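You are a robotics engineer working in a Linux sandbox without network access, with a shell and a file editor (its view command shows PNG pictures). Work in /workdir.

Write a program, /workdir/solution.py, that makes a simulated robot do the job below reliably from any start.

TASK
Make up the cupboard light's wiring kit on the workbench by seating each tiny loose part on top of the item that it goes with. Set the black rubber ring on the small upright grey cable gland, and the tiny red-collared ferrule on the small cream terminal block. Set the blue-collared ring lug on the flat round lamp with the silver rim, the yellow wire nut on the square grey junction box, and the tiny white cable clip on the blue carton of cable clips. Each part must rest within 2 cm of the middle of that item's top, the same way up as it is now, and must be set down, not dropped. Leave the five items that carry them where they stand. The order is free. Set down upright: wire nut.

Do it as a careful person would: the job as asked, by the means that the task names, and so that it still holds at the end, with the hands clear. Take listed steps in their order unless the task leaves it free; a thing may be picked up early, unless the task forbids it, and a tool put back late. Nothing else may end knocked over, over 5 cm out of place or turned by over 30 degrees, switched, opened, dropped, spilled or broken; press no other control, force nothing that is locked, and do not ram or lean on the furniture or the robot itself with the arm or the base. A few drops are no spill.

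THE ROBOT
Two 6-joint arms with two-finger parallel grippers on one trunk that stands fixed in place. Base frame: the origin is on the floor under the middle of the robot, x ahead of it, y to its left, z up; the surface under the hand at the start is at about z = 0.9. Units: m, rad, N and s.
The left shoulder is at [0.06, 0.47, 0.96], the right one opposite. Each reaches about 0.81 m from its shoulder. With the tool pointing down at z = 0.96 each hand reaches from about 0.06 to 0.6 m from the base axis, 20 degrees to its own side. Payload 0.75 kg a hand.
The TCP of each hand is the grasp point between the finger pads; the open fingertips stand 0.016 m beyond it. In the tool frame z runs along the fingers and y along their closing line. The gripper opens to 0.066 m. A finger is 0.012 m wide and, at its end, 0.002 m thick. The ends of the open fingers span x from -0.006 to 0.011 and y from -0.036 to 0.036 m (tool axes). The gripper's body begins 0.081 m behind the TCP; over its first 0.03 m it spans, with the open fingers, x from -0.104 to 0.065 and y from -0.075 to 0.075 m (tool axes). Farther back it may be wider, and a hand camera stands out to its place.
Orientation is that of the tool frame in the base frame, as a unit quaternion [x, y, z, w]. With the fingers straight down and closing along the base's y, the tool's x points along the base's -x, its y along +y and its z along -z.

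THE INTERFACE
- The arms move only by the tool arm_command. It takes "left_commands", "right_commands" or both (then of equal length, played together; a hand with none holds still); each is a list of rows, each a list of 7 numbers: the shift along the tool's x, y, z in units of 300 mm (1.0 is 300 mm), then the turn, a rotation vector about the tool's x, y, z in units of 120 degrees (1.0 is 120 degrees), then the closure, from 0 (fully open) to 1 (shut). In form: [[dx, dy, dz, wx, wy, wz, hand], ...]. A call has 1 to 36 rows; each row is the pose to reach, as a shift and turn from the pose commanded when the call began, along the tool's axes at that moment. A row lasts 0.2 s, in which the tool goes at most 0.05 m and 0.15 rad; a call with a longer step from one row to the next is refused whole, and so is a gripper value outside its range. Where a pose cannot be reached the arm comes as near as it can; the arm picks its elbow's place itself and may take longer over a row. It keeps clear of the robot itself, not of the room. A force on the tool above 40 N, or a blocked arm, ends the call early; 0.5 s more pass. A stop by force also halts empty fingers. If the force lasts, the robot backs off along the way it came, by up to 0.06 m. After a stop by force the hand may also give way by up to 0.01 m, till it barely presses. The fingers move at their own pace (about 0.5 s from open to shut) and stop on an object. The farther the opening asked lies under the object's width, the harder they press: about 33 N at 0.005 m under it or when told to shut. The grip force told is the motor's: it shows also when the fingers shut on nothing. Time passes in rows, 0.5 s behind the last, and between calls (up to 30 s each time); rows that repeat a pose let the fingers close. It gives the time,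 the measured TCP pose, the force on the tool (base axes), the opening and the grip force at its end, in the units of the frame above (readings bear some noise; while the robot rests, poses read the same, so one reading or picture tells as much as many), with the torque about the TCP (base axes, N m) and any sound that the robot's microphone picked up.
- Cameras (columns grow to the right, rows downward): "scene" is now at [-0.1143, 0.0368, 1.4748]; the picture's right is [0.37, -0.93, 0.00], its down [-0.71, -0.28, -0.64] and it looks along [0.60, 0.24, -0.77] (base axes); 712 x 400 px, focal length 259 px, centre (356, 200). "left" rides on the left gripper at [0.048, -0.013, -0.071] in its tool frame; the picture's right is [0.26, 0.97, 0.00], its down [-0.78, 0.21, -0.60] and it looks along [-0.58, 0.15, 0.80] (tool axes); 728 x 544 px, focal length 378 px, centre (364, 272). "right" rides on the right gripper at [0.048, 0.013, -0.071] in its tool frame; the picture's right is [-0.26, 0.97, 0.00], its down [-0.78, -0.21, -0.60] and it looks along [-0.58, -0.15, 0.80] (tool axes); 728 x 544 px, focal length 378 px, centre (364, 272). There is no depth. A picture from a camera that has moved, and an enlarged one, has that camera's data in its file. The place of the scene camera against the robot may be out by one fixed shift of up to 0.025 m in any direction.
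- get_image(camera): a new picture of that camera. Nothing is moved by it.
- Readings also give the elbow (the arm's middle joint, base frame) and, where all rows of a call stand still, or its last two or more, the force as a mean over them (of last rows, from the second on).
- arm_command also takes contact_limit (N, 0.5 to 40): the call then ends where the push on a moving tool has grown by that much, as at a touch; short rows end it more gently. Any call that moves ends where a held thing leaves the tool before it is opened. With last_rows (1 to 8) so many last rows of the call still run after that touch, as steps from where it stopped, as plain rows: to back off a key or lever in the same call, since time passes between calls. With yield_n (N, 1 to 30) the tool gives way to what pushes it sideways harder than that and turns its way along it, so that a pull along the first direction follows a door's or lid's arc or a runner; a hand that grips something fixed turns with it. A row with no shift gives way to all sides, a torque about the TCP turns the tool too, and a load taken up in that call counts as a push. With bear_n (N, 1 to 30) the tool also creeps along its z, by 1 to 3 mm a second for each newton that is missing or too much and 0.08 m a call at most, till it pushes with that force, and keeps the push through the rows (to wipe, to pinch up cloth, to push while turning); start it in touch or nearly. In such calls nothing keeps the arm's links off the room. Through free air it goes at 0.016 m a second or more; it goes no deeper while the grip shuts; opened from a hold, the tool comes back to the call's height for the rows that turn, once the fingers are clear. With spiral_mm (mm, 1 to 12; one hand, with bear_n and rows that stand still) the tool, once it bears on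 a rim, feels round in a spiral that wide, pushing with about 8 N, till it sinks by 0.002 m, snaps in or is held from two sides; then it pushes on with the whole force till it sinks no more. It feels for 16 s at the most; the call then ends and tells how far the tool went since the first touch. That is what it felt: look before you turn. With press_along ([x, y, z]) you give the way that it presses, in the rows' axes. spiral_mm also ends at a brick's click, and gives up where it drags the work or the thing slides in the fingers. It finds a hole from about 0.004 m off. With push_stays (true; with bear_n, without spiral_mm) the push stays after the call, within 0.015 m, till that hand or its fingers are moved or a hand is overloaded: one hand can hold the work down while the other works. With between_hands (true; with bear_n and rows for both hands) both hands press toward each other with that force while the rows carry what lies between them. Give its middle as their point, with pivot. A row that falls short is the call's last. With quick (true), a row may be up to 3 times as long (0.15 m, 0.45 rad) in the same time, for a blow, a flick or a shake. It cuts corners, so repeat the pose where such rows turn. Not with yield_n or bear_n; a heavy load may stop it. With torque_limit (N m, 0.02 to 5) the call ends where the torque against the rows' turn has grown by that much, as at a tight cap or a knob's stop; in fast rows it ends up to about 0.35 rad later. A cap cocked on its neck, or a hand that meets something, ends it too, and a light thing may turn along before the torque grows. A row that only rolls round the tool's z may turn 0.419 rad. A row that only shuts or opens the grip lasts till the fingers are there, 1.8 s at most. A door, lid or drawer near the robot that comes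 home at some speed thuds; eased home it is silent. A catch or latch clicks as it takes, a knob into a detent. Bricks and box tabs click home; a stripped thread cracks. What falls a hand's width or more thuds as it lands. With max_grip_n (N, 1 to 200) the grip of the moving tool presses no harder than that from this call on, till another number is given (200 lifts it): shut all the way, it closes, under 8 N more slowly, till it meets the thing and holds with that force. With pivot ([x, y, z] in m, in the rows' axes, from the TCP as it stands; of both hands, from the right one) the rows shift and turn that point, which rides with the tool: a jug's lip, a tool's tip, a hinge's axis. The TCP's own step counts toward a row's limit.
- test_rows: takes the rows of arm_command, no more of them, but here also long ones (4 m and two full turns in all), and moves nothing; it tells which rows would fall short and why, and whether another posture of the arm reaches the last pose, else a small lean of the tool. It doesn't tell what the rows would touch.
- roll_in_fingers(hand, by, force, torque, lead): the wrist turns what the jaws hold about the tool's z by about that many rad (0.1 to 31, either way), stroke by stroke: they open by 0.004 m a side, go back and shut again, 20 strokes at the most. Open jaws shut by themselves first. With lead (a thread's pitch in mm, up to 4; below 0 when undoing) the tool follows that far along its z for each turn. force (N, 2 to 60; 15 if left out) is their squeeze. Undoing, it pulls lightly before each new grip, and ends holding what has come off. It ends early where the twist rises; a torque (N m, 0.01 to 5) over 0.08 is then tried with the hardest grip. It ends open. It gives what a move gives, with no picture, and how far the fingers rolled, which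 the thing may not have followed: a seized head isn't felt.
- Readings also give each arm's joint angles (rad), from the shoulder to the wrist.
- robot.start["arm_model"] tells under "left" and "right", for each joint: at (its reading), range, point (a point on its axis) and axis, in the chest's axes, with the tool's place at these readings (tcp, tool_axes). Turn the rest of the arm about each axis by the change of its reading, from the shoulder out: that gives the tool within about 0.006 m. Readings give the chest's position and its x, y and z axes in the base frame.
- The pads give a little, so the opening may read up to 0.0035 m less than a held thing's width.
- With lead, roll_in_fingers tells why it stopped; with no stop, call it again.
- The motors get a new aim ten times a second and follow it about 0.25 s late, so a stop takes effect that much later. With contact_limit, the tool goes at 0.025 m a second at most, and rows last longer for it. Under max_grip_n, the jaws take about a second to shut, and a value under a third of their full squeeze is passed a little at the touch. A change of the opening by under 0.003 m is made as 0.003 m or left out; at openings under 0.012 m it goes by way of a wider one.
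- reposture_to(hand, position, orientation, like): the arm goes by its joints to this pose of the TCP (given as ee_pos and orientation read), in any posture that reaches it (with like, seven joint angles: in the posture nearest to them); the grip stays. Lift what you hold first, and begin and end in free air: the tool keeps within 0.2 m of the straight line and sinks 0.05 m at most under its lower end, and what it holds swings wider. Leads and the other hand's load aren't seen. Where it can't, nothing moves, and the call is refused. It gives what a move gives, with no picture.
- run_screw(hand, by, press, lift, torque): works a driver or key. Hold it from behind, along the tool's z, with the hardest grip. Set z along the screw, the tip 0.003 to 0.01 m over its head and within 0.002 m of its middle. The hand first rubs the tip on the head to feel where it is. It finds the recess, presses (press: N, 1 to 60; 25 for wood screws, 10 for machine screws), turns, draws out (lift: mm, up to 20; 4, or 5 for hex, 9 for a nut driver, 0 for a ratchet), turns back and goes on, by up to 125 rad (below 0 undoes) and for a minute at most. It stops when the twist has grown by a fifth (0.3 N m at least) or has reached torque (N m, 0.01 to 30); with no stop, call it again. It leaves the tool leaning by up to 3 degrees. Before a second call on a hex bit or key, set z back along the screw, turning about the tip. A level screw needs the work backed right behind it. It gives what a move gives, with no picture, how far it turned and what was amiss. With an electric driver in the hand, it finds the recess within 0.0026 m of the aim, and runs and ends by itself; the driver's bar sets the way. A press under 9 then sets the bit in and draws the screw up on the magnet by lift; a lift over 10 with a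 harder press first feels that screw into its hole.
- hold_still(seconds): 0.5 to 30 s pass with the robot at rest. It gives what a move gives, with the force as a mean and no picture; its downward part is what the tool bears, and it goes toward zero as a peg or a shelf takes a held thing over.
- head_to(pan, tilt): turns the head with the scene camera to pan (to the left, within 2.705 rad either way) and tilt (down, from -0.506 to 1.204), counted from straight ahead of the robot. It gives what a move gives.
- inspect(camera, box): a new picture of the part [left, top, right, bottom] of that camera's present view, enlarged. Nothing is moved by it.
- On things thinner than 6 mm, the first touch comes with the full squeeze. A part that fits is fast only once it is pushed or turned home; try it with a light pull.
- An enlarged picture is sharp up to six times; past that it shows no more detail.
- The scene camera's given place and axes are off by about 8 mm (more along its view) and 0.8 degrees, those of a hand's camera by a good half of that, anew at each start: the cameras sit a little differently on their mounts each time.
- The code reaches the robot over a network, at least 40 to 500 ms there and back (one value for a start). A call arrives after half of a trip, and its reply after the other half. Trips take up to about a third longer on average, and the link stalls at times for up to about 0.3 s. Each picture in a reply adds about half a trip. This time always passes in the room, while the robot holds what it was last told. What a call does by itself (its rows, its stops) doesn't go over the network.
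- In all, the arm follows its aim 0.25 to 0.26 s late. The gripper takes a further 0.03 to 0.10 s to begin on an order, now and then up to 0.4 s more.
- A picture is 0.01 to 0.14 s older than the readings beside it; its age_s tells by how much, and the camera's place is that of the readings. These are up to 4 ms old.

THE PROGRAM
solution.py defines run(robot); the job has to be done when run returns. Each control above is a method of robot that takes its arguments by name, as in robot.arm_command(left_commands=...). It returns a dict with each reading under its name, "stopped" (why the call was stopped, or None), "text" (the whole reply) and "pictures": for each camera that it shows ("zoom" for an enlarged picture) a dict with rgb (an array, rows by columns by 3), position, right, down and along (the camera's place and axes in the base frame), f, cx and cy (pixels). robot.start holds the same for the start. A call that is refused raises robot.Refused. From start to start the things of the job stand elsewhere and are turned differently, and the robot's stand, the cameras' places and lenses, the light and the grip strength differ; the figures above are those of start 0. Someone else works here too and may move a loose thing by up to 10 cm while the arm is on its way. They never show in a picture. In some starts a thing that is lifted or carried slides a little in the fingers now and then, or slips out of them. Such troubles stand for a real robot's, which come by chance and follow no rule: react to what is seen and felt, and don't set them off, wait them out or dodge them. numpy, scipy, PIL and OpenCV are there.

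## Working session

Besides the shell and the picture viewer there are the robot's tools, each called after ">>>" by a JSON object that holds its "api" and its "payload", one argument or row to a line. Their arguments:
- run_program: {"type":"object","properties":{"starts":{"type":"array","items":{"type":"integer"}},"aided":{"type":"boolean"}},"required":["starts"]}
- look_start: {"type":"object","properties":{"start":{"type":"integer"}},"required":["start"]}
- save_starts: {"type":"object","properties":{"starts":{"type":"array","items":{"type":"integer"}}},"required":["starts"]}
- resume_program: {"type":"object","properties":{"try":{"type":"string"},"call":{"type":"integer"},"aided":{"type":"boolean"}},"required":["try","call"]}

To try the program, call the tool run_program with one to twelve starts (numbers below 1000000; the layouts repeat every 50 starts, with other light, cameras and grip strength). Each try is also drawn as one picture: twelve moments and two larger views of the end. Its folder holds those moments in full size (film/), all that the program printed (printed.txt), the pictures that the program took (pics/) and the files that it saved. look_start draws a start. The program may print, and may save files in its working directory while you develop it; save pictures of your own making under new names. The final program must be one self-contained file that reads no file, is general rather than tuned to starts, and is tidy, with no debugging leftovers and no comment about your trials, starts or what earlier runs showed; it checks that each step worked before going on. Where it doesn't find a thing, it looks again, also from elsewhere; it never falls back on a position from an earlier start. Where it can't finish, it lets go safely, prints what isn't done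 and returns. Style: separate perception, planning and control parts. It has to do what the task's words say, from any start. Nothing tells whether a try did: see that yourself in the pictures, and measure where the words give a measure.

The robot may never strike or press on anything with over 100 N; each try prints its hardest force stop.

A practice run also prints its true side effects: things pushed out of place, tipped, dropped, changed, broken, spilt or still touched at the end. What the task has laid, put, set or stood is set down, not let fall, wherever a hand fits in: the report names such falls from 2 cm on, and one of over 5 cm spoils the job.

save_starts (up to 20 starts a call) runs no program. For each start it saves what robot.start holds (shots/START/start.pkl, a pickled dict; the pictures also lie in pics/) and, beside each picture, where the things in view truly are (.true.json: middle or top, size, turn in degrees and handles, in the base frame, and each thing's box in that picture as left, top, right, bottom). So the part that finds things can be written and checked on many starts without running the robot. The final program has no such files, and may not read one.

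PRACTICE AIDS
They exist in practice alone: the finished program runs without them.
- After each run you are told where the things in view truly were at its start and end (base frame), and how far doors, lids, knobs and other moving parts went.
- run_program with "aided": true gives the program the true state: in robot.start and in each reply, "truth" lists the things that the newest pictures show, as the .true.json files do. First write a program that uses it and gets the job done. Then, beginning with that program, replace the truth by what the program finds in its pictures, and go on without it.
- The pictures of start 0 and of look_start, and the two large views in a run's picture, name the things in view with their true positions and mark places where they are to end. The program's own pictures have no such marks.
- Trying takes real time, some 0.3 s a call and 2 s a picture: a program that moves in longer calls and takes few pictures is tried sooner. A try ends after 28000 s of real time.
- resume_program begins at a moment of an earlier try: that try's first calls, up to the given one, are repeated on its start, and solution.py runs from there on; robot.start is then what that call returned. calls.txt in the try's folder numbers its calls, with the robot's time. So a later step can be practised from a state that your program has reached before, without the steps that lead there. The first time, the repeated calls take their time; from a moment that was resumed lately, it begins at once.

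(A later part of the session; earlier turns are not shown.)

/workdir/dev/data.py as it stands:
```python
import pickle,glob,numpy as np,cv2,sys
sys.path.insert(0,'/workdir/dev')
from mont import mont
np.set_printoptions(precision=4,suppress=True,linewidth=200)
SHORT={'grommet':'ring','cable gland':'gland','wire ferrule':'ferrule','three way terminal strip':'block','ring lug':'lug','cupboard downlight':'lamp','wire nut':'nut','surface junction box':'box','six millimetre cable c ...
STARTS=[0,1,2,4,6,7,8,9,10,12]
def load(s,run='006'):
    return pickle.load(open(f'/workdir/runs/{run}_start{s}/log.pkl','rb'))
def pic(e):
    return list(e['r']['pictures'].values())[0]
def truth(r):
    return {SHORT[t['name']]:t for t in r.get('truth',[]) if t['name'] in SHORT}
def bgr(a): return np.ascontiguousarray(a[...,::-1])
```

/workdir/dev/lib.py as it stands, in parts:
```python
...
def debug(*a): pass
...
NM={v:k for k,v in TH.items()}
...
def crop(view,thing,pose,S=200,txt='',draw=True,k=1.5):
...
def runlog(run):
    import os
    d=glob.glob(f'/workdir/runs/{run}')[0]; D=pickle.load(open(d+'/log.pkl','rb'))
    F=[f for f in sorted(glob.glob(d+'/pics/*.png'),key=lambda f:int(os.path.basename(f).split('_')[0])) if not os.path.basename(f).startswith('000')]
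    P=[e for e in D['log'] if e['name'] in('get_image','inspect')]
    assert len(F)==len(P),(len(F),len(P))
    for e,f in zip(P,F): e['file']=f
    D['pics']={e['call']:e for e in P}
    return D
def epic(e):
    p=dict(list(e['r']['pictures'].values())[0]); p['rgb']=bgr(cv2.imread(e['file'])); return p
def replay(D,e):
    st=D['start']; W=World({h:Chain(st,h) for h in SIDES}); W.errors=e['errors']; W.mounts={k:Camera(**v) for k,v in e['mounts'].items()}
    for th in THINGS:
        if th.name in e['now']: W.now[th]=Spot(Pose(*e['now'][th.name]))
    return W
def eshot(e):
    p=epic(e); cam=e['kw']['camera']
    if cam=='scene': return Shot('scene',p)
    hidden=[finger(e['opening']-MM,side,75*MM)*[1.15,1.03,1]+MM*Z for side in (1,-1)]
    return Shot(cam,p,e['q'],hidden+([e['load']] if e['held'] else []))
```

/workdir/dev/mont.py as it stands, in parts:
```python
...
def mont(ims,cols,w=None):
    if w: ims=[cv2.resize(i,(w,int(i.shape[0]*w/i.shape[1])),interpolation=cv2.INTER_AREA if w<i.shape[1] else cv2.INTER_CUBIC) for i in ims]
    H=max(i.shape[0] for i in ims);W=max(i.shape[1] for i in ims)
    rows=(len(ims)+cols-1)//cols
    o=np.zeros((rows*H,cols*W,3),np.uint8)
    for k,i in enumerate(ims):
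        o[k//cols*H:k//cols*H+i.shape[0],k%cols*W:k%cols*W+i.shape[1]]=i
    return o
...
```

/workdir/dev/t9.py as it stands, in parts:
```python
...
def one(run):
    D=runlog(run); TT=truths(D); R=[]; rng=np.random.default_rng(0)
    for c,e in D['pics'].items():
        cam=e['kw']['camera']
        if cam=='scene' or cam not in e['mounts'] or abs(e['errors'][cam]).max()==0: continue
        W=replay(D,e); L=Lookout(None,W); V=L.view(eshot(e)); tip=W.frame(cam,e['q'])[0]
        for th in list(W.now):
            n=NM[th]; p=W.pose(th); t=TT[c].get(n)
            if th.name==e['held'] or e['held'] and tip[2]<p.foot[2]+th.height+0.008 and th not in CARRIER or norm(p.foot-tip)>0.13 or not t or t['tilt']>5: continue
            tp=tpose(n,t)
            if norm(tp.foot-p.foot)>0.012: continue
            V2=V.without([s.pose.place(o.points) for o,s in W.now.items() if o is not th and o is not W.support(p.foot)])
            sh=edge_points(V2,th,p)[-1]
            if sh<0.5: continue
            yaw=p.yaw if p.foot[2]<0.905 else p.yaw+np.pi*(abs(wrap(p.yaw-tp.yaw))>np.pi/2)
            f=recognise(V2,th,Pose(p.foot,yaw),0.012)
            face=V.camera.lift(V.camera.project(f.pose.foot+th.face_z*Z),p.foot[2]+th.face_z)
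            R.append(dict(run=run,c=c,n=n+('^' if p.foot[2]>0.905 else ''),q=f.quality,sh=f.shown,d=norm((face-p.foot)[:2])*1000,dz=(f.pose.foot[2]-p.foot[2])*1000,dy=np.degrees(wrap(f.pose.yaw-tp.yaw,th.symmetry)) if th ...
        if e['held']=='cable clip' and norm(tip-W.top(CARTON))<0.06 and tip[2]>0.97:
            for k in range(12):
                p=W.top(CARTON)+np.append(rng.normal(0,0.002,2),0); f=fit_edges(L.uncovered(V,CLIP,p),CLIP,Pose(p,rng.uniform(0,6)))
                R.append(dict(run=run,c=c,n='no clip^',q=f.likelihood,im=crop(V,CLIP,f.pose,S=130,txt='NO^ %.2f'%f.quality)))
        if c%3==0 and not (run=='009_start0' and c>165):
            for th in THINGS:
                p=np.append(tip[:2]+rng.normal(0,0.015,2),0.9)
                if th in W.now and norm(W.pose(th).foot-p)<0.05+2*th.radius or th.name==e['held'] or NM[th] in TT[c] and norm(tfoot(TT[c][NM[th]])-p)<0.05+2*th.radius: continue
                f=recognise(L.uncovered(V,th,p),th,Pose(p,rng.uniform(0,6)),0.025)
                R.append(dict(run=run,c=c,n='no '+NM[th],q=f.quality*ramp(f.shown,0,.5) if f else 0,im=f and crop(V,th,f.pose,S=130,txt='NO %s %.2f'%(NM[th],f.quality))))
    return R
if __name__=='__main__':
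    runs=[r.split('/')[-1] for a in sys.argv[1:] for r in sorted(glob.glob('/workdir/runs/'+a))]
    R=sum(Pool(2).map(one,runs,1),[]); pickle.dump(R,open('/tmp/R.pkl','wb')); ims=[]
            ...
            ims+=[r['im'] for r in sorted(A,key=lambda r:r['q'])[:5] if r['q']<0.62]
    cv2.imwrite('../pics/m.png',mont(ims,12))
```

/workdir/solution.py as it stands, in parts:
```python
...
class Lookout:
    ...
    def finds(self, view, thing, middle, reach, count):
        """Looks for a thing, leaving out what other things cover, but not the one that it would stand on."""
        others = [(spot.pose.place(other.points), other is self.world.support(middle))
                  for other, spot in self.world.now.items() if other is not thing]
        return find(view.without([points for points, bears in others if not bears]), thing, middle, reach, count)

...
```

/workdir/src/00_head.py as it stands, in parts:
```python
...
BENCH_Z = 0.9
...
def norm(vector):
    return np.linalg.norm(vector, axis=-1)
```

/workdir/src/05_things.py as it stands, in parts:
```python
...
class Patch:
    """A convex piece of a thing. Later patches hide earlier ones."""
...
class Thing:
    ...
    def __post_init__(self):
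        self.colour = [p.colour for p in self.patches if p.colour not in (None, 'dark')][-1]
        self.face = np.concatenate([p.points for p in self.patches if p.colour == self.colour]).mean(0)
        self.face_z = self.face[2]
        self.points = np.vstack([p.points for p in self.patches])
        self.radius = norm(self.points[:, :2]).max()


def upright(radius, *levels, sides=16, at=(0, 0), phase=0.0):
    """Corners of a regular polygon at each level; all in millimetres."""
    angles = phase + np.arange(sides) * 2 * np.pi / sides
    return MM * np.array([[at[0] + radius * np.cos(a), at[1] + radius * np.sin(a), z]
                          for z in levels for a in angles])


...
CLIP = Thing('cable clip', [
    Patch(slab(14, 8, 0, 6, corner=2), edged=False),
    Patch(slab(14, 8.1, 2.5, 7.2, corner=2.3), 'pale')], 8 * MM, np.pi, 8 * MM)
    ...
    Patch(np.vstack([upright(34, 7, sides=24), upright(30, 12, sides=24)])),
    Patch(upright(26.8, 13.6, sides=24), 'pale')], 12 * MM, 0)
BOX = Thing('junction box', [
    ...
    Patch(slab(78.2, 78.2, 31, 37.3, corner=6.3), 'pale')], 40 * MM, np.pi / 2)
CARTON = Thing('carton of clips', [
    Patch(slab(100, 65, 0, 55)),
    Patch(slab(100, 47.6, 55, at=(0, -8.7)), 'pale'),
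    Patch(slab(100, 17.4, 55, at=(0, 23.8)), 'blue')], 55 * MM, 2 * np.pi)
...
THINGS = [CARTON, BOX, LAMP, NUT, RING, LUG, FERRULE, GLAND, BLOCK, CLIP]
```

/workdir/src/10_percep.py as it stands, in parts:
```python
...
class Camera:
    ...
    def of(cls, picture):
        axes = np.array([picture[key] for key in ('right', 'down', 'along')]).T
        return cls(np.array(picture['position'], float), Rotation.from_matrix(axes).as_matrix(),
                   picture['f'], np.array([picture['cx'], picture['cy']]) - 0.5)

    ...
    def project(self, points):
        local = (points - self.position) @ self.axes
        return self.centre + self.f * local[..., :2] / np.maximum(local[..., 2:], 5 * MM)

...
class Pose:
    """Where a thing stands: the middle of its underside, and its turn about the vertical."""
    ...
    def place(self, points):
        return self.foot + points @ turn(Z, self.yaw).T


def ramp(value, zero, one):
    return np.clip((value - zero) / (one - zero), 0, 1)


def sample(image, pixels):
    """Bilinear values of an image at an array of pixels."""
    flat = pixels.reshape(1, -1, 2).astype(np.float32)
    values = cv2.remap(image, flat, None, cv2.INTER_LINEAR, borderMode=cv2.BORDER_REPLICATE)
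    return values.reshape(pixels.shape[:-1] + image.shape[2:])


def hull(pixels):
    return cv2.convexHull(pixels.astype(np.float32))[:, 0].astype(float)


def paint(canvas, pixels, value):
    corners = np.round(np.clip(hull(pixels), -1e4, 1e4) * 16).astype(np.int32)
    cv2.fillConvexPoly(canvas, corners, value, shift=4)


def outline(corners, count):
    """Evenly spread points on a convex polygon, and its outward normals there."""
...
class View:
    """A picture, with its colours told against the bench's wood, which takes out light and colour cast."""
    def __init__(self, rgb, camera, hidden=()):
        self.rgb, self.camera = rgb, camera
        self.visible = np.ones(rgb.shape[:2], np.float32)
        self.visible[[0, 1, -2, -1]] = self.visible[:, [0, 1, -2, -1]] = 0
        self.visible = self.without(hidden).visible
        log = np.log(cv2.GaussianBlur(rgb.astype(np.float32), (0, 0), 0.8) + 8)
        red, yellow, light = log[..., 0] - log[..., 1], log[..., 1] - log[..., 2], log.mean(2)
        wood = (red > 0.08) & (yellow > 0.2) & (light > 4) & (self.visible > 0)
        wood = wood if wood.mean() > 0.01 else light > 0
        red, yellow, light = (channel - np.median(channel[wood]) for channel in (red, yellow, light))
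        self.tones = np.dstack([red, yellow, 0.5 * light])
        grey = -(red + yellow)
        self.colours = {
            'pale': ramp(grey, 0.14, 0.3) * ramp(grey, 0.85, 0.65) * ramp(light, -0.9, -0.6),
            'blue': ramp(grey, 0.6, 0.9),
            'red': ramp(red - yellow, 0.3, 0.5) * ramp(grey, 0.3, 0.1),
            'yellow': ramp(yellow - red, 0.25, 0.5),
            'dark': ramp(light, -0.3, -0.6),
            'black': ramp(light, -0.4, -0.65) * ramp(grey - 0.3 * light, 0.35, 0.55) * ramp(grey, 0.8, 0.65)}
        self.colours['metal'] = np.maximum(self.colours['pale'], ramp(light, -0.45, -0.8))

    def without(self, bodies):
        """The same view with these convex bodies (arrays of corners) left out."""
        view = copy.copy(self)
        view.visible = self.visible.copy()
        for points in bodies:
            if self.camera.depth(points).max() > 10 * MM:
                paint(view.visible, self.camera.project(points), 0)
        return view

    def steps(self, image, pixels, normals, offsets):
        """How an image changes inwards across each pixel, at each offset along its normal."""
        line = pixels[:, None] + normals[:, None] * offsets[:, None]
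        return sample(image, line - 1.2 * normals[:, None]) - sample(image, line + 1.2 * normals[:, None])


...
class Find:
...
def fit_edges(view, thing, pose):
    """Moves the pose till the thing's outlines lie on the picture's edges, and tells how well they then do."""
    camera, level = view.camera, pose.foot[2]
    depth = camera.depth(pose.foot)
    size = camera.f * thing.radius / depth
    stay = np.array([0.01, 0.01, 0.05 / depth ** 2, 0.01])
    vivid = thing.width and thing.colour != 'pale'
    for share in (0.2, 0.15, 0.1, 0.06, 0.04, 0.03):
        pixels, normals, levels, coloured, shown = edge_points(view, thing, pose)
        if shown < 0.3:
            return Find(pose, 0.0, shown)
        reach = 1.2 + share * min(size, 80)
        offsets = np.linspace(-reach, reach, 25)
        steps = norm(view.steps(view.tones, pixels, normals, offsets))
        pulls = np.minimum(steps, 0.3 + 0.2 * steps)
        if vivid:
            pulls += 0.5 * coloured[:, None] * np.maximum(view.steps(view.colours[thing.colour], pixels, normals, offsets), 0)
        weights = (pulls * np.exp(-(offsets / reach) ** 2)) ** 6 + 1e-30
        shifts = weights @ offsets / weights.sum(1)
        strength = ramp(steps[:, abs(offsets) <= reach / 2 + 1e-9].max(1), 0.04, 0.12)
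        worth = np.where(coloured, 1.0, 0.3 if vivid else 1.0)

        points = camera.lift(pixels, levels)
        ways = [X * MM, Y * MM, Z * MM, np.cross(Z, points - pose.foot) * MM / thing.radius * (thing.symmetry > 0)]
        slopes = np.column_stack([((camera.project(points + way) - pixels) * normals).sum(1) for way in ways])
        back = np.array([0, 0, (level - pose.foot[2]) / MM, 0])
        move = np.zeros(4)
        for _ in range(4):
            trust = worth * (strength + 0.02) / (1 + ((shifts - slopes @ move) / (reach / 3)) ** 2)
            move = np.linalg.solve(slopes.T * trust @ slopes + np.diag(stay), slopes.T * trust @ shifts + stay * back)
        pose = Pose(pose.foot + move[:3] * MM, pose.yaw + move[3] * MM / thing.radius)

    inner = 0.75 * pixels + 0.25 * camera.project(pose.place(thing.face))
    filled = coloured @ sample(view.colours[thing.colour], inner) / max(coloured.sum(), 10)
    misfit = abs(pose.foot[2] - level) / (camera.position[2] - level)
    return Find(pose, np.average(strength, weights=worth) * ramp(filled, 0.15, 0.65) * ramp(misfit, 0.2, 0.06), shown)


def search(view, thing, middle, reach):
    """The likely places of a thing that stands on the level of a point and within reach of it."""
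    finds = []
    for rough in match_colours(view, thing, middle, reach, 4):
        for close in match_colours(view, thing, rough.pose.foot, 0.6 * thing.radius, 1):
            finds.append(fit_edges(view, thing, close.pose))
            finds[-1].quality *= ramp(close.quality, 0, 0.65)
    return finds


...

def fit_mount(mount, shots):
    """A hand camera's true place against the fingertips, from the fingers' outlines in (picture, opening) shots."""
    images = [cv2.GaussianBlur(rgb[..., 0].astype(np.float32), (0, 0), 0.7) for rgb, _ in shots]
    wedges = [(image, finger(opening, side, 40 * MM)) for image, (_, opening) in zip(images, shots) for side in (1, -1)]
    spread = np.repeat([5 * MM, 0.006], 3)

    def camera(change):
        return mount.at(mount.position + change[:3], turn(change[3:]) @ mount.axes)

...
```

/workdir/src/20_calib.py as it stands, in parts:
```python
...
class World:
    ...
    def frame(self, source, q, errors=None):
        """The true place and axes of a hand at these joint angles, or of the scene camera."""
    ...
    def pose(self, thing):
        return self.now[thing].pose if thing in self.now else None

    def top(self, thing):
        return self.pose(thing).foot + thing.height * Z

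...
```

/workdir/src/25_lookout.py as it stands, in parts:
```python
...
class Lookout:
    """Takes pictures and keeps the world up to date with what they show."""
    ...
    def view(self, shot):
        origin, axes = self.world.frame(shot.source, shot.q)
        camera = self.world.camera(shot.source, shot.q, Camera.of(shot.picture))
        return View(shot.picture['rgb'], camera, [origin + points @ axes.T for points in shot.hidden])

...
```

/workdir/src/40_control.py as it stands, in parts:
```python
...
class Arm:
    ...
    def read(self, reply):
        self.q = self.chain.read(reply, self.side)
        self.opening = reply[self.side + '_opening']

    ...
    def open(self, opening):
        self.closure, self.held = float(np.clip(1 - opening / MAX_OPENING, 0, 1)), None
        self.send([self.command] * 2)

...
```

View /workdir/pics/m.png

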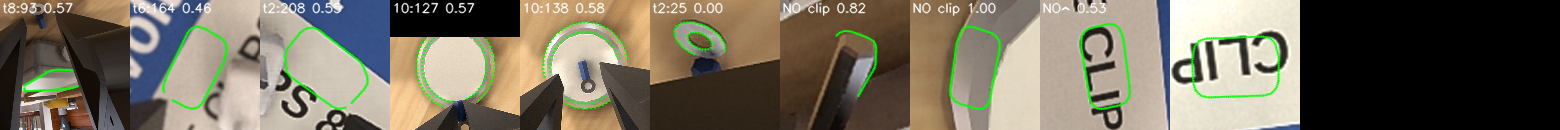

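```bash
cd /workdir/dev; export OMP_NUM_THREADS=1 OPENBLAS_NUM_THREADS=1; python - <<'E'
from t9 import *
ims=[];im2=[]
for run,c in (('009_start0',163),('009_start2',208),('009_start6',164),('009_start8',166),('009_start10',192),('009_start12',194)):
    D=runlog(run); e=D['pics'][min(D['pics'],key=lambda x:abs(x-c))]; W=replay(D,e); L=Lookout(None,W); V=L.view(eshot(e)); p=W.pose(CLIP)
    f=fit_edges(V,CLIP,p); print(run,round(f.quality,2),(f.pose.foot-p.foot)*1000,np.degrees(f.pose.yaw-p.yaw))
    ims.append(crop(V,CLIP,p,S=260,draw=False,k=2)); im2.append(crop(V,CLIP,f.pose,S=260,k=2))
cv2.imwrite('../pics/m.png',mont(ims+im2,6))
E
```

```text
009_start0 0.4 [1.04 0.28 0.1 ] 3.0724217262147677
009_start2 0.43 [-0.37  0.49 -0.09] -0.4128246579631749
009_start6 0.39 [-1.26  0.1   0.04] -0.42400376575934656
009_start8 0.49 [-0.5   0.38 -0.11] -0.91924865380941
009_start10 0.53 [0.61 0.   0.03] -0.172392304194383
009_start12 0.62 [ 0.02  0.35 -0.03] 0.7326028291303666
```

View /workdir/pics/m.png

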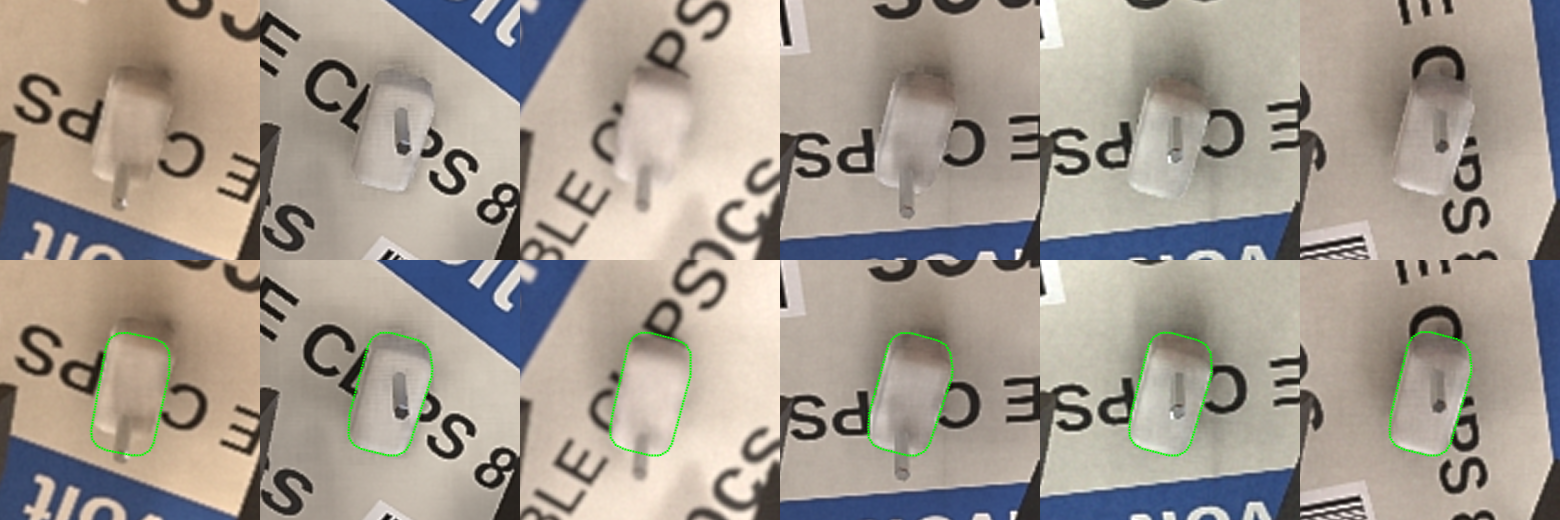

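```bash
cd /workdir; python - <<'E'
def sub(f,a,b,n=1):
    s=open(f).read(); assert s.count(a)>=1,(f,a); open(f,'w').write(s.replace(a,b) if n==0 else s.replace(a,b,n))
f='src/10_percep.py'
sub(f,'''def fit_mount(''','''def blots_out_print(view, thing, pose):
    """Whether a white thing stands on a white, printed face: ink runs up to its outline, but none shows inside it."""
    corners = hull(view.camera.project(pose.place(thing.points)))
    rim, middle = outline(corners, 60)[0], corners.mean(0)
    inside, around = (middle + np.linspace(*scales, 8)[:, None, None] * (rim - middle) for scales in ((0.3, 0.8), (1.2, 2)))
    ink = np.median(sample(view.tones, inside)[..., 2]) - 0.2
    within, without = ((sample(view.tones, ring)[..., 2] < ink) * sample(view.visible, ring) for ring in (inside, around))
    debug('blot', within.mean(), without.mean(), sample(view.visible, inside).mean())
    return sample(view.visible, inside).mean() > 0.9 and within.mean() < 0.6 * without.mean()


def fit_mount(''')
sub(f,'''                paint(view.visible, self.camera.project(points), 0)
''','''                paint(view.visible, self.camera.project(points), 0)
''')
E
cd dev; export OMP_NUM_THREADS=1 OPENBLAS_NUM_THREADS=1; cat > t10.py <<'E'
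from t9 import *
import lib
out=[]
lib.debug=lambda *a: out.append(a[1:])
rng=np.random.default_rng(0)
for run in [r.split('/')[-1] for a in sys.argv[1:] for r in sorted(glob.glob('/workdir/runs/'+a))]:
    D=runlog(run); P=[];N=[];SP=[];SN=[]
    for c,e in D['pics'].items():
        if 'now' not in e or 'carton of clips' not in e['now'] or e['name']=='get_image' and e['kw']['camera']=='scene' or e['kw']['camera'] not in e['mounts']: continue
        W=replay(D,e); top=W.top(CARTON); on=CLIP in W.now and W.pose(CLIP).foot[2]>0.95; sc=e['kw']['camera']=='scene'
        if not sc and norm(W.frame(e['kw']['camera'],e['q'])[0]-top)>0.08: continue
        V=Lookout(None,W).view(eshot(e))
        for k in range(1 if on else 30):
            out.clear(); blots_out_print(V,CLIP,W.pose(CLIP) if on else Pose(top+np.append(rng.normal(0,0.0015,2),0),rng.uniform(0,6)))
            if out[0][2]>0.9: ((SP if on else SN) if sc else (P if on else N)).append(out[0][:2])
    f=lambda A:np.percentile(np.array(A)[:,0]/(np.array(A)[:,1]+1e-6),[0,5,50]) if A else None
    print(run,'pos',np.array(P).ravel(),'neg',f(N),'scene pos',np.array(SP).ravel()[:4],'neg',f(SN))
E
python t10.py '009_*'
cat > t4.py <<'E'
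# scene search: true quality / best false quality
from t9 import *
def one4(a):
    run=a
    if run.startswith('006'):
        s=int(run[9:]); D=pickle.load(open(f'/tmp/prep{s}.pkl','rb')); Vs=[View(v['pic']['rgb'],Camera.of(v['pic'])) for v in D['scene'][1:]]
    else:
        D=runlog(run); Vs=[View(epic(e)['rgb'],Camera.of(epic(e))) for e in D['pics'].values() if e['name']=='inspect'][:3]
    o=run; ims=[]
    S=lambda th:sorted([(f,V) for V,y in zip(Vs,(0.3,0,-0.3)) for f in search(V,th,np.array([0.41,y,0.9]),0.2)],key=lambda a:-a[0].certainty)
    for th in THINGS:
        F=S(th)
        if not F: o+=' %s NONE'%NM[th]; continue
        f,V=F[0]; Vs=[V.without([f.pose.place(th.points)]) for V in Vs]; bad=S(th)
        o+=' %s %.2f/%.2f'%(NM[th][:4],f.certainty,bad[0][0].certainty if bad else 0)
        if bad and bad[0][0].certainty>0.5: ims.append(crop(bad[0][1],th,bad[0][0].pose,S=130,txt='%s %.2f'%(NM[th],bad[0][0].certainty),k=2))
        if f.certainty<0.75: ims.append(crop(V,th,f.pose,S=130,txt='TRUE %.2f'%f.certainty,k=2))
    return o,ims
if __name__=='__main__':
    runs=[r.split('/')[-1] for a in sys.argv[1:] for r in sorted(glob.glob('/workdir/runs/'+a))]; runs=[r for r in runs if r not in('006_start3','006_start11')]
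    R=Pool(2).map(one4,runs,1); print('\n'.join(r[0] for r in R)); cv2.imwrite('../pics/m.png',mont(sum((r[1] for r in R),[]),12))
E
python t4.py '006_*' '009_*'
```

```text
009_start0 pos [0.01 0.19] neg [0.77 0.88 1.63] scene pos [0.15 0.17 0.13 0.15] neg None
009_start10 pos [0.07 0.19] neg [0.86 0.97 2.18] scene pos [0.   0.07 0.   0.07] neg [0. 0. 0.]
009_start12 pos [0.05 0.1 ] neg [1.47 1.7  2.58] scene pos [0. 0.] neg [0.   0.   0.05]
009_start2 pos [0.04 0.14] neg [0.6  0.83 1.93] scene pos [0. 0.] neg None
009_start6 pos [0.01 0.11] neg [1.06 1.11 1.67] scene pos [0.05 0.  ] neg None
009_start8 pos [0.02 0.16] neg [0.55 0.83 1.81] scene pos [0.08 0.13 0.   0.12] neg None
006_start0 cart 0.99/0.00 box 1.00/0.77 lamp 0.98/0.39 nut 1.00/0.00 ring 1.00/0.03 lug 0.91/0.00 ferr 1.00/0.00 glan 1.00/0.48 bloc 0.97/0.42 clip 1.00/0.51
006_start1 cart 1.00/0.00 box 0.99/0.76 lamp 0.95/0.29 nut 1.00/0.00 ring 1.00/0.02 lug 0.85/0.00 ferr 0.85/0.00 glan 1.00/0.43 bloc 0.99/0.37 clip 1.00/0.46
006_start10 cart 0.99/0.00 box 0.98/0.57 lamp 0.95/0.32 nut 1.00/0.00 ring 0.92/0.38 lug 0.56/0.18 ferr 0.84/0.00 glan 1.00/0.51 bloc 0.96/0.40 clip 1.00/0.43
006_start12 cart 1.00/0.00 box 0.99/0.63 lamp 0.97/0.32 nut 1.00/0.00 ring 1.00/0.03 lug 0.94/0.00 ferr 0.90/0.00 glan 1.00/0.47 bloc 0.97/0.37 clip 0.99/0.36
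006_start2 cart 1.00/0.00 box 0.99/0.20 lamp 1.00/0.51 nut 1.00/0.00 ring 0.92/0.63 lug 0.88/0.46 ferr 0.83/0.00 glan 1.00/0.51 bloc 0.88/0.42 clip 1.00/0.35
006_start4 cart 1.00/0.00 box 1.00/0.77 lamp 0.99/0.32 nut 1.00/0.00 ring 1.00/0.08 lug 0.99/0.00 ferr 1.00/0.00 glan 1.00/0.50 bloc 1.00/0.42 clip 1.00/0.43
006_start6 cart 1.00/0.00 box 0.98/0.36 lamp 0.96/0.32 nut 1.00/0.00 ring 1.00/0.39 lug 0.96/0.25 ferr 1.00/0.00 glan 1.00/0.50 bloc 0.99/0.35 clip 1.00/0.50
006_start7 cart 1.00/0.00 box 1.00/0.57 lamp 1.00/0.33 nut 1.00/0.00 ring 1.00/0.36 lug 0.84/0.39 ferr 0.99/0.00 glan 1.00/0.55 bloc 1.00/0.38 clip 1.00/0.51
006_start8 cart 0.97/0.00 box 0.98/0.21 lamp 0.92/0.45 nut 1.00/0.00 ring 1.00/0.38 lug 0.92/0.52 ferr 1.00/0.00 glan 0.99/0.58 bloc 0.96/0.37 clip 1.00/0.36
006_start9 cart 0.99/0.00 box 1.00/0.76 lamp 0.97/0.28 nut 1.00/0.00 ring 1.00/0.08 lug 0.64/0.00 ferr 1.00/0.00 glan 1.00/0.46 bloc 0.99/0.43 clip 1.00/0.50
009_start0 cart 1.00/0.00 box 1.00/0.78 lamp 0.98/0.40 nut 1.00/0.00 ring 1.00/0.04 lug 0.92/0.00 ferr 1.00/0.00 glan 1.00/0.48 bloc 0.96/0.39 clip 1.00/0.53
009_start10 cart 0.99/0.00 box 0.99/0.75 lamp 0.94/0.33 nut 1.00/0.00 ring 0.89/0.38 lug 0.61/0.23 ferr 0.83/0.00 glan 1.00/0.50 bloc 0.95/0.41 clip 1.00/0.51
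009_start12 cart 1.00/0.00 box 0.99/0.73 lamp 0.97/0.33 nut 1.00/0.00 ring 1.00/0.03 lug 0.77/0.00 ferr 0.86/0.00 glan 1.00/0.48 bloc 0.98/0.37 clip 0.99/0.36
009_start2 cart 1.00/0.00 box 0.99/0.50 lamp 1.00/0.39 nut 1.00/0.00 ring 0.90/0.61 lug 0.79/0.35 ferr 0.85/0.00 glan 1.00/0.57 bloc 0.88/0.40 clip 1.00/0.35
009_start6 cart 1.00/0.00 box 0.98/0.60 lamp 0.95/0.34 nut 1.00/0.00 ring 1.00/0.39 lug 0.97/0.31 ferr 1.00/0.00 glan 1.00/0.50 bloc 0.98/0.35 clip 1.00/0.50
009_start8 cart 0.95/0.00 box 0.97/0.56 lamp 0.90/0.33 nut 1.00/0.00 ring 1.00/0.41 lug 0.90/0.51 ferr 1.00/0.00 glan 0.99/0.52 bloc 0.95/0.38 clip 1.00/0.48
```

View /workdir/pics/m.png

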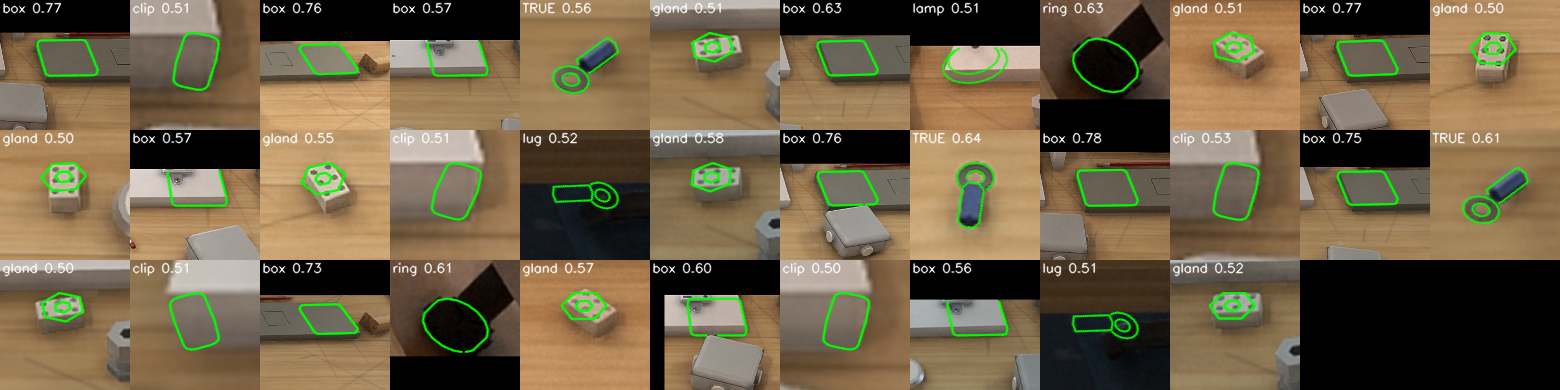

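```bash
cd /workdir; python - <<'E'
def sub(f,a,b,n=1):
    s=open(f).read(); assert s.count(a)>=1,(f,a); open(f,'w').write(s.replace(a,b) if n==0 else s.replace(a,b,n))
f='src/10_percep.py'
sub(f,"""            'blue': ramp(grey, 0.6, 0.9),
""","""            'wood': ramp(abs(grey), 0.25, 0.15) * ramp(light, -1.2, -0.8),
            'blue': ramp(grey, 0.55, 0.8),
""")
sub(f,'''    def steps(self''','''    def mean(self, image, points, inner, outer):
        """The mean of an image in a band between two scaled outlines of a convex body, where that is visible."""
        corners = hull(self.camera.project(points))
        rim = outline(corners, 60)[0]
        band = rim.mean(0) + np.linspace(inner, outer, 8)[:, None, None] * (rim - rim.mean(0))
        weights = sample(self.visible, band)
        return (weights * sample(image, band)).sum() / max(weights.sum(), 0.1 * weights.size)

    def steps(self''')
sub(f,'''    inner = 0.75 * pixels + 0.25 * camera.project(pose.place(thing.face))
    filled = coloured @ sample(view.colours[thing.colour], inner) / max(coloured.sum(), 10)
''','''    filled = view.mean(view.colours[thing.colour], pose.place(thing.face), 0.6, 0.85)
''')
sub(f,'''            finds.append(fit_edges(view, thing, close.pose))
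            finds[-1].quality *= ramp(close.quality, 0, 0.65)
''','''            found = fit_edges(view, thing, close.pose)
            wood = view.mean(view.colours['wood'], found.pose.place(thing.points), 1.1, 1.5) if middle[2] == BENCH_Z else 1
            found.quality *= ramp(close.quality, 0, 0.65) * ramp(wood, 0.1, 0.6)
            finds.append(found)
''')
s=open(f).read()
i=s.index("    corners = hull(view.camera.project(pose.place(thing.points)))\n    rim, middle"); j=s.index("def fit_mount(")
s=s[:i]+'''    points, light = pose.place(thing.points), view.tones[..., 2]
    ink = (light < view.mean(light, points, 0.3, 0.8) - 0.28).astype(np.float32)
    debug('blot', view.mean(ink, points, 0.3, 0.8), view.mean(ink, points, 1.2, 2.0), 1)
    return view.mean(ink, points, 0.3, 0.8) < 0.5 * view.mean(ink, points, 1.2, 2.0)


'''+s[j:]
open(f,'w').write(s)
sub('src/05_things.py',"""if p.colour == self.colour]).mean(0)
        self.face_z = self.face[2]
""","""if p.colour == self.colour])
        self.face_z = self.face[:, 2].mean()
""")
sub('src/05_things.py',"Patch(upright(26.8, 13.6, sides=24), 'pale')]","Patch(upright(26.8, 13.6, sides=24), 'pale')]")
E
cd dev; export OMP_NUM_THREADS=1 OPENBLAS_NUM_THREADS=1; python t10.py '009_*' | cut -c1-70;  python t9.py '009_*' | grep -E "lamp|lug|carton|box|clip"; python t4.py '006_*' '009_*'
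```

```text
009_start0 pos [0.   0.15] neg [0.   0.   0.59] scene pos [0.   0.04 0
009_start10 pos [0.   0.16] neg [0.   0.   0.63] scene pos [0. 0. 0. 0
009_start12 pos [0.01 0.07] neg [0.   0.   1.69] scene pos [0. 0. 0. 0
009_start2 pos [0.02 0.12] neg [0.   0.   0.27] scene pos [0. 0. 0. 0.
009_start6 pos [0.   0.06] neg [0.   0.   0.93] scene pos [0. 0. 0. 0.
009_start8 pos [0.   0.14] neg [0.   0.   0.69] scene pos [0. 0. 0. 0.
box         14 q [0.57 0.72 0.94 1.  ] d [ 1.28  2.48 30.92] dz [-1.45  0.02  2.68] dyaw [0.22 1.36 4.9 ]
carton      12 q [0.99 0.99 0.99 1.  ] d [0.91 2.75 3.29] dz [-1.17 -0.51 -0.28] dyaw [0.4  0.73 0.96]
clip        26 q [0.92 0.94 0.96 0.99] d [0.47 1.38 1.79] dz [-0.21 -0.04  0.26] dyaw [0.34 1.12 3.19]
clip^       10 q [0.46 0.48 0.54 0.72] d [ 6.38 14.05 14.31] dz [-0.03  0.36  2.28] dyaw [12.68 72.42 83.36]
lamp        34 q [0.57 0.58 0.71 0.82] d [1.   3.31 5.38] dz [-2.21 -0.29  2.29] dyaw [0. 0. 0.]
lug         30 q [0.   0.87 1.   1.  ] d [0.55 3.32 5.37] dz [-0.98 -0.7  -0.16] dyaw [ 0.82  1.18 25.26]
lug^        16 q [0.87 0.87 0.87 0.98] d [1.03 3.07 3.64] dz [-2.07 -0.91 -0.29] dyaw [0.92 3.24 4.07]
no box      77 q max [0.19 0.22 0.32]
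no carton   76 q max [0.   0.   0.04]
no clip     87 q max [0.66 0.75 0.91]
no clip^    72 q max [0.47 0.53 0.53]
no lamp     82 q max [0.   0.   0.21]
no lug      75 q max [0. 0. 0.]
006_start0 cart 0.99/0.00 box 1.00/0.77 lamp 0.98/0.35 nut 1.00/0.00 ring 1.00/0.02 lug 0.98/0.00 ferr 1.00/0.00 glan 1.00/0.48 bloc 0.97/0.42 clip 1.00/0.46
006_start1 cart 1.00/0.00 box 0.99/0.76 lamp 0.95/0.28 nut 1.00/0.00 ring 1.00/0.02 lug 0.93/0.00 ferr 0.77/0.00 glan 1.00/0.43 bloc 0.99/0.37 clip 1.00/0.41
006_start10 cart 0.99/0.00 box 0.98/0.57 lamp 0.95/0.30 nut 1.00/0.00 ring 0.92/0.15 lug 0.88/0.04 ferr 0.73/0.00 glan 1.00/0.51 bloc 0.96/0.40 clip 1.00/0.38
006_start12 cart 1.00/0.00 box 0.99/0.63 lamp 0.97/0.30 nut 1.00/0.00 ring 1.00/0.02 lug 0.99/0.00 ferr 0.90/0.00 glan 1.00/0.47 bloc 0.97/0.37 clip 0.99/0.32
006_start2 cart 1.00/0.00 box 0.99/0.20 lamp 1.00/0.51 nut 1.00/0.00 ring 0.92/0.16 lug 0.94/0.05 ferr 0.83/0.00 glan 1.00/0.51 bloc 0.88/0.42 clip 1.00/0.30
006_start4 cart 1.00/0.00 box 1.00/0.77 lamp 0.99/0.29 nut 1.00/0.00 ring 1.00/0.05 lug 1.00/0.00 ferr 1.00/0.00 glan 1.00/0.50 bloc 1.00/0.42 clip 1.00/0.33
006_start6 cart 1.00/0.00 box 0.98/0.36 lamp 0.96/0.32 nut 1.00/0.00 ring 1.00/0.14 lug 1.00/0.02 ferr 1.00/0.00 glan 1.00/0.50 bloc 0.99/0.24 clip 1.00/0.43
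006_start7 cart 1.00/0.00 box 1.00/0.57 lamp 1.00/0.31 nut 1.00/0.00 ring 1.00/0.30 lug 0.89/0.00 ferr 0.99/0.00 glan 1.00/0.55 bloc 1.00/0.38 clip 1.00/0.44
006_start8 cart 0.98/0.00 box 0.98/0.21 lamp 0.92/0.45 nut 1.00/0.00 ring 1.00/0.15 lug 0.99/0.07 ferr 1.00/0.00 glan 0.99/0.58 bloc 0.96/0.37 clip 1.00/0.32
006_start9 cart 0.99/0.00 box 1.00/0.76 lamp 0.97/0.28 nut 1.00/0.00 ring 1.00/0.01 lug 0.86/0.00 ferr 1.00/0.00 glan 1.00/0.46 bloc 0.99/0.43 clip 1.00/0.44
009_start0 cart 1.00/0.00 box 1.00/0.78 lamp 0.98/0.36 nut 1.00/0.00 ring 1.00/0.02 lug 1.00/0.00 ferr 1.00/0.00 glan 1.00/0.48 bloc 0.96/0.39 clip 1.00/0.47
009_start10 cart 0.99/0.00 box 0.99/0.75 lamp 0.94/0.30 nut 1.00/0.00 ring 0.89/0.17 lug 0.88/0.06 ferr 0.69/0.00 glan 1.00/0.50 bloc 0.95/0.40 clip 1.00/0.44
009_start12 cart 1.00/0.00 box 0.99/0.73 lamp 0.97/0.32 nut 1.00/0.00 ring 1.00/0.02 lug 0.95/0.00 ferr 0.86/0.00 glan 1.00/0.48 bloc 0.98/0.37 clip 0.99/0.32
009_start2 cart 1.00/0.00 box 0.99/0.50 lamp 1.00/0.37 nut 1.00/0.00 ring 0.90/0.15 lug 0.93/0.07 ferr 0.85/0.00 glan 1.00/0.57 bloc 0.88/0.40 clip 1.00/0.30
009_start6 cart 1.00/0.00 box 0.98/0.60 lamp 0.95/0.33 nut 1.00/0.00 ring 1.00/0.18 lug 1.00/0.00 ferr 1.00/0.00 glan 1.00/0.50 bloc 0.98/0.24 clip 1.00/0.43
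009_start8 cart 0.98/0.00 box 0.97/0.56 lamp 0.90/0.31 nut 1.00/0.00 ring 1.00/0.14 lug 0.98/0.09 ferr 1.00/0.00 glan 0.99/0.52 bloc 0.95/0.38 clip 1.00/0.43
```

```bash
cd /workdir; python - <<'E'
def sub(f,a,b,n=1):
    s=open(f).read(); assert s.count(a)>=1,(f,a); open(f,'w').write(s.replace(a,b) if n==0 else s.replace(a,b,n))
f='src/10_percep.py'
s=open(f).read()
i=s.index("    def mean(self"); j=s.index("    def steps(self")
s=s[:i]+'''    def band(self, image, points, inner, outer):
        """An image's visible values between two scaled outlines of a convex body; zero if hardly any is visible."""
        rim = outline(hull(self.camera.project(points)), 60)[0]
        pixels = rim.mean(0) + np.linspace(inner, outer, 8)[:, None, None] * (rim - rim.mean(0))
        visible = sample(self.visible, pixels) > 0.5
        return sample(image, pixels)[visible] if visible.mean() > 0.1 else np.zeros(1)

'''+s[j:]
s=s.replace("view.mean(view.colours[thing.colour], pose.place(thing.face), 0.6, 0.85)","view.band(view.colours[thing.colour], pose.place(thing.face), 0.6, 0.85).mean()")
s=s.replace('''            wood = view.mean(view.colours['wood'], found.pose.place(thing.points), 1.1, 1.5) if middle[2] == BENCH_Z else 1
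            found.quality *= ramp(close.quality, 0, 0.65) * ramp(wood, 0.1, 0.6)
''','''            found.quality *= ramp(close.quality, 0, 0.5 if thing.vivid else 0.65)
            if middle[2] == BENCH_Z:
                found.quality *= ramp(view.band(view.colours['wood'], found.pose.place(thing.points), 1.1, 1.5).mean(), 0.1, 0.6)
''')
i=s.index("    points, light = pose.place(thing.points), view.tones"); j=s.index("def fit_mount(")
s=s[:i]+'''    inside, around = (view.band(view.tones[..., 2], pose.place(thing.points), *scales) for scales in ((0.3, 0.8), (1.2, 2)))
    ink = np.percentile(inside, 70) - 0.25
    debug('blot', (inside < ink).mean(), (around < ink).mean(), len(inside) / 480)
    return (inside < ink).mean() < 0.5 * (around < ink).mean()


'''+s[j:]
s=s.replace("    vivid = thing.width and thing.colour != 'pale'\n","").replace("        if vivid:","        if thing.vivid:").replace("0.3 if vivid else","0.3 if thing.vivid else")
s=s.replace("ramp(red - yellow, 0.3, 0.5)","ramp(red - yellow, 0.2, 0.4)")
open(f,'w').write(s)
sub('src/05_things.py',"""        self.points = np""","""        self.vivid = self.width > 0 and self.colour != 'pale'
        self.points = np""")
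E
cd dev; export OMP_NUM_THREADS=1 OPENBLAS_NUM_THREADS=1; python t10.py '009_*' | cut -c1-50;  python t9.py '009_*' | grep -E "ferr"; python t4.py '009_*'
```

```text
009_start0 pos [0.   0.17] neg [0.63 0.86 1.58] sc
009_start10 pos [0.07 0.18] neg [0.98 1.04 2.17] s
009_start12 pos [0.03 0.1 ] neg [1.45 1.79 2.55] s
009_start2 pos [0.03 0.14] neg [0.57 0.8  2.03] sc
009_start6 pos [0.  0.1] neg [1.02 1.07 1.66] scen
009_start8 pos [0.   0.15] neg [0.56 0.79 1.72] sc
ferrule     39 q [0.87 0.95 0.97 1.  ] d [0.99 4.02 9.48] dz [-0.86 -0.23  0.33] dyaw [0.34 1.13 2.93]
ferrule^    24 q [0.67 0.68 0.7  0.96] d [1.06 2.74 4.33] dz [-0.53  0.03  0.23] dyaw [  2.39 151.23 173.46]
no ferrule  72 q max [0. 0. 0.]
009_start0 cart 1.00/0.00 box 1.00/0.78 lamp 0.98/0.36 nut 1.00/0.00 ring 1.00/0.03 lug 1.00/0.00 ferr 1.00/0.00 glan 1.00/0.48 bloc 0.96/0.39 clip 1.00/0.47
009_start10 cart 0.99/0.00 box 0.99/0.75 lamp 0.94/0.30 nut 1.00/0.00 ring 1.00/0.22 lug 1.00/0.07 ferr 0.99/0.00 glan 1.00/0.50 bloc 0.95/0.40 clip 1.00/0.44
009_start12 cart 1.00/0.00 box 0.99/0.73 lamp 0.97/0.32 nut 1.00/0.00 ring 1.00/0.03 lug 1.00/0.00 ferr 1.00/0.00 glan 1.00/0.48 bloc 0.98/0.37 clip 0.99/0.32
009_start2 cart 1.00/0.00 box 0.99/0.50 lamp 1.00/0.37 nut 1.00/0.00 ring 1.00/0.20 lug 1.00/0.09 ferr 1.00/0.00 glan 1.00/0.57 bloc 0.88/0.40 clip 1.00/0.30
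009_start6 cart 1.00/0.00 box 0.98/0.60 lamp 0.95/0.33 nut 1.00/0.00 ring 1.00/0.23 lug 1.00/0.00 ferr 1.00/0.00 glan 1.00/0.50 bloc 0.98/0.24 clip 1.00/0.43
009_start8 cart 0.98/0.00 box 0.97/0.56 lamp 0.90/0.31 nut 1.00/0.00 ring 1.00/0.18 lug 1.00/0.11 ferr 1.00/0.00 glan 0.99/0.52 bloc 0.95/0.38 clip 1.00/0.43
```

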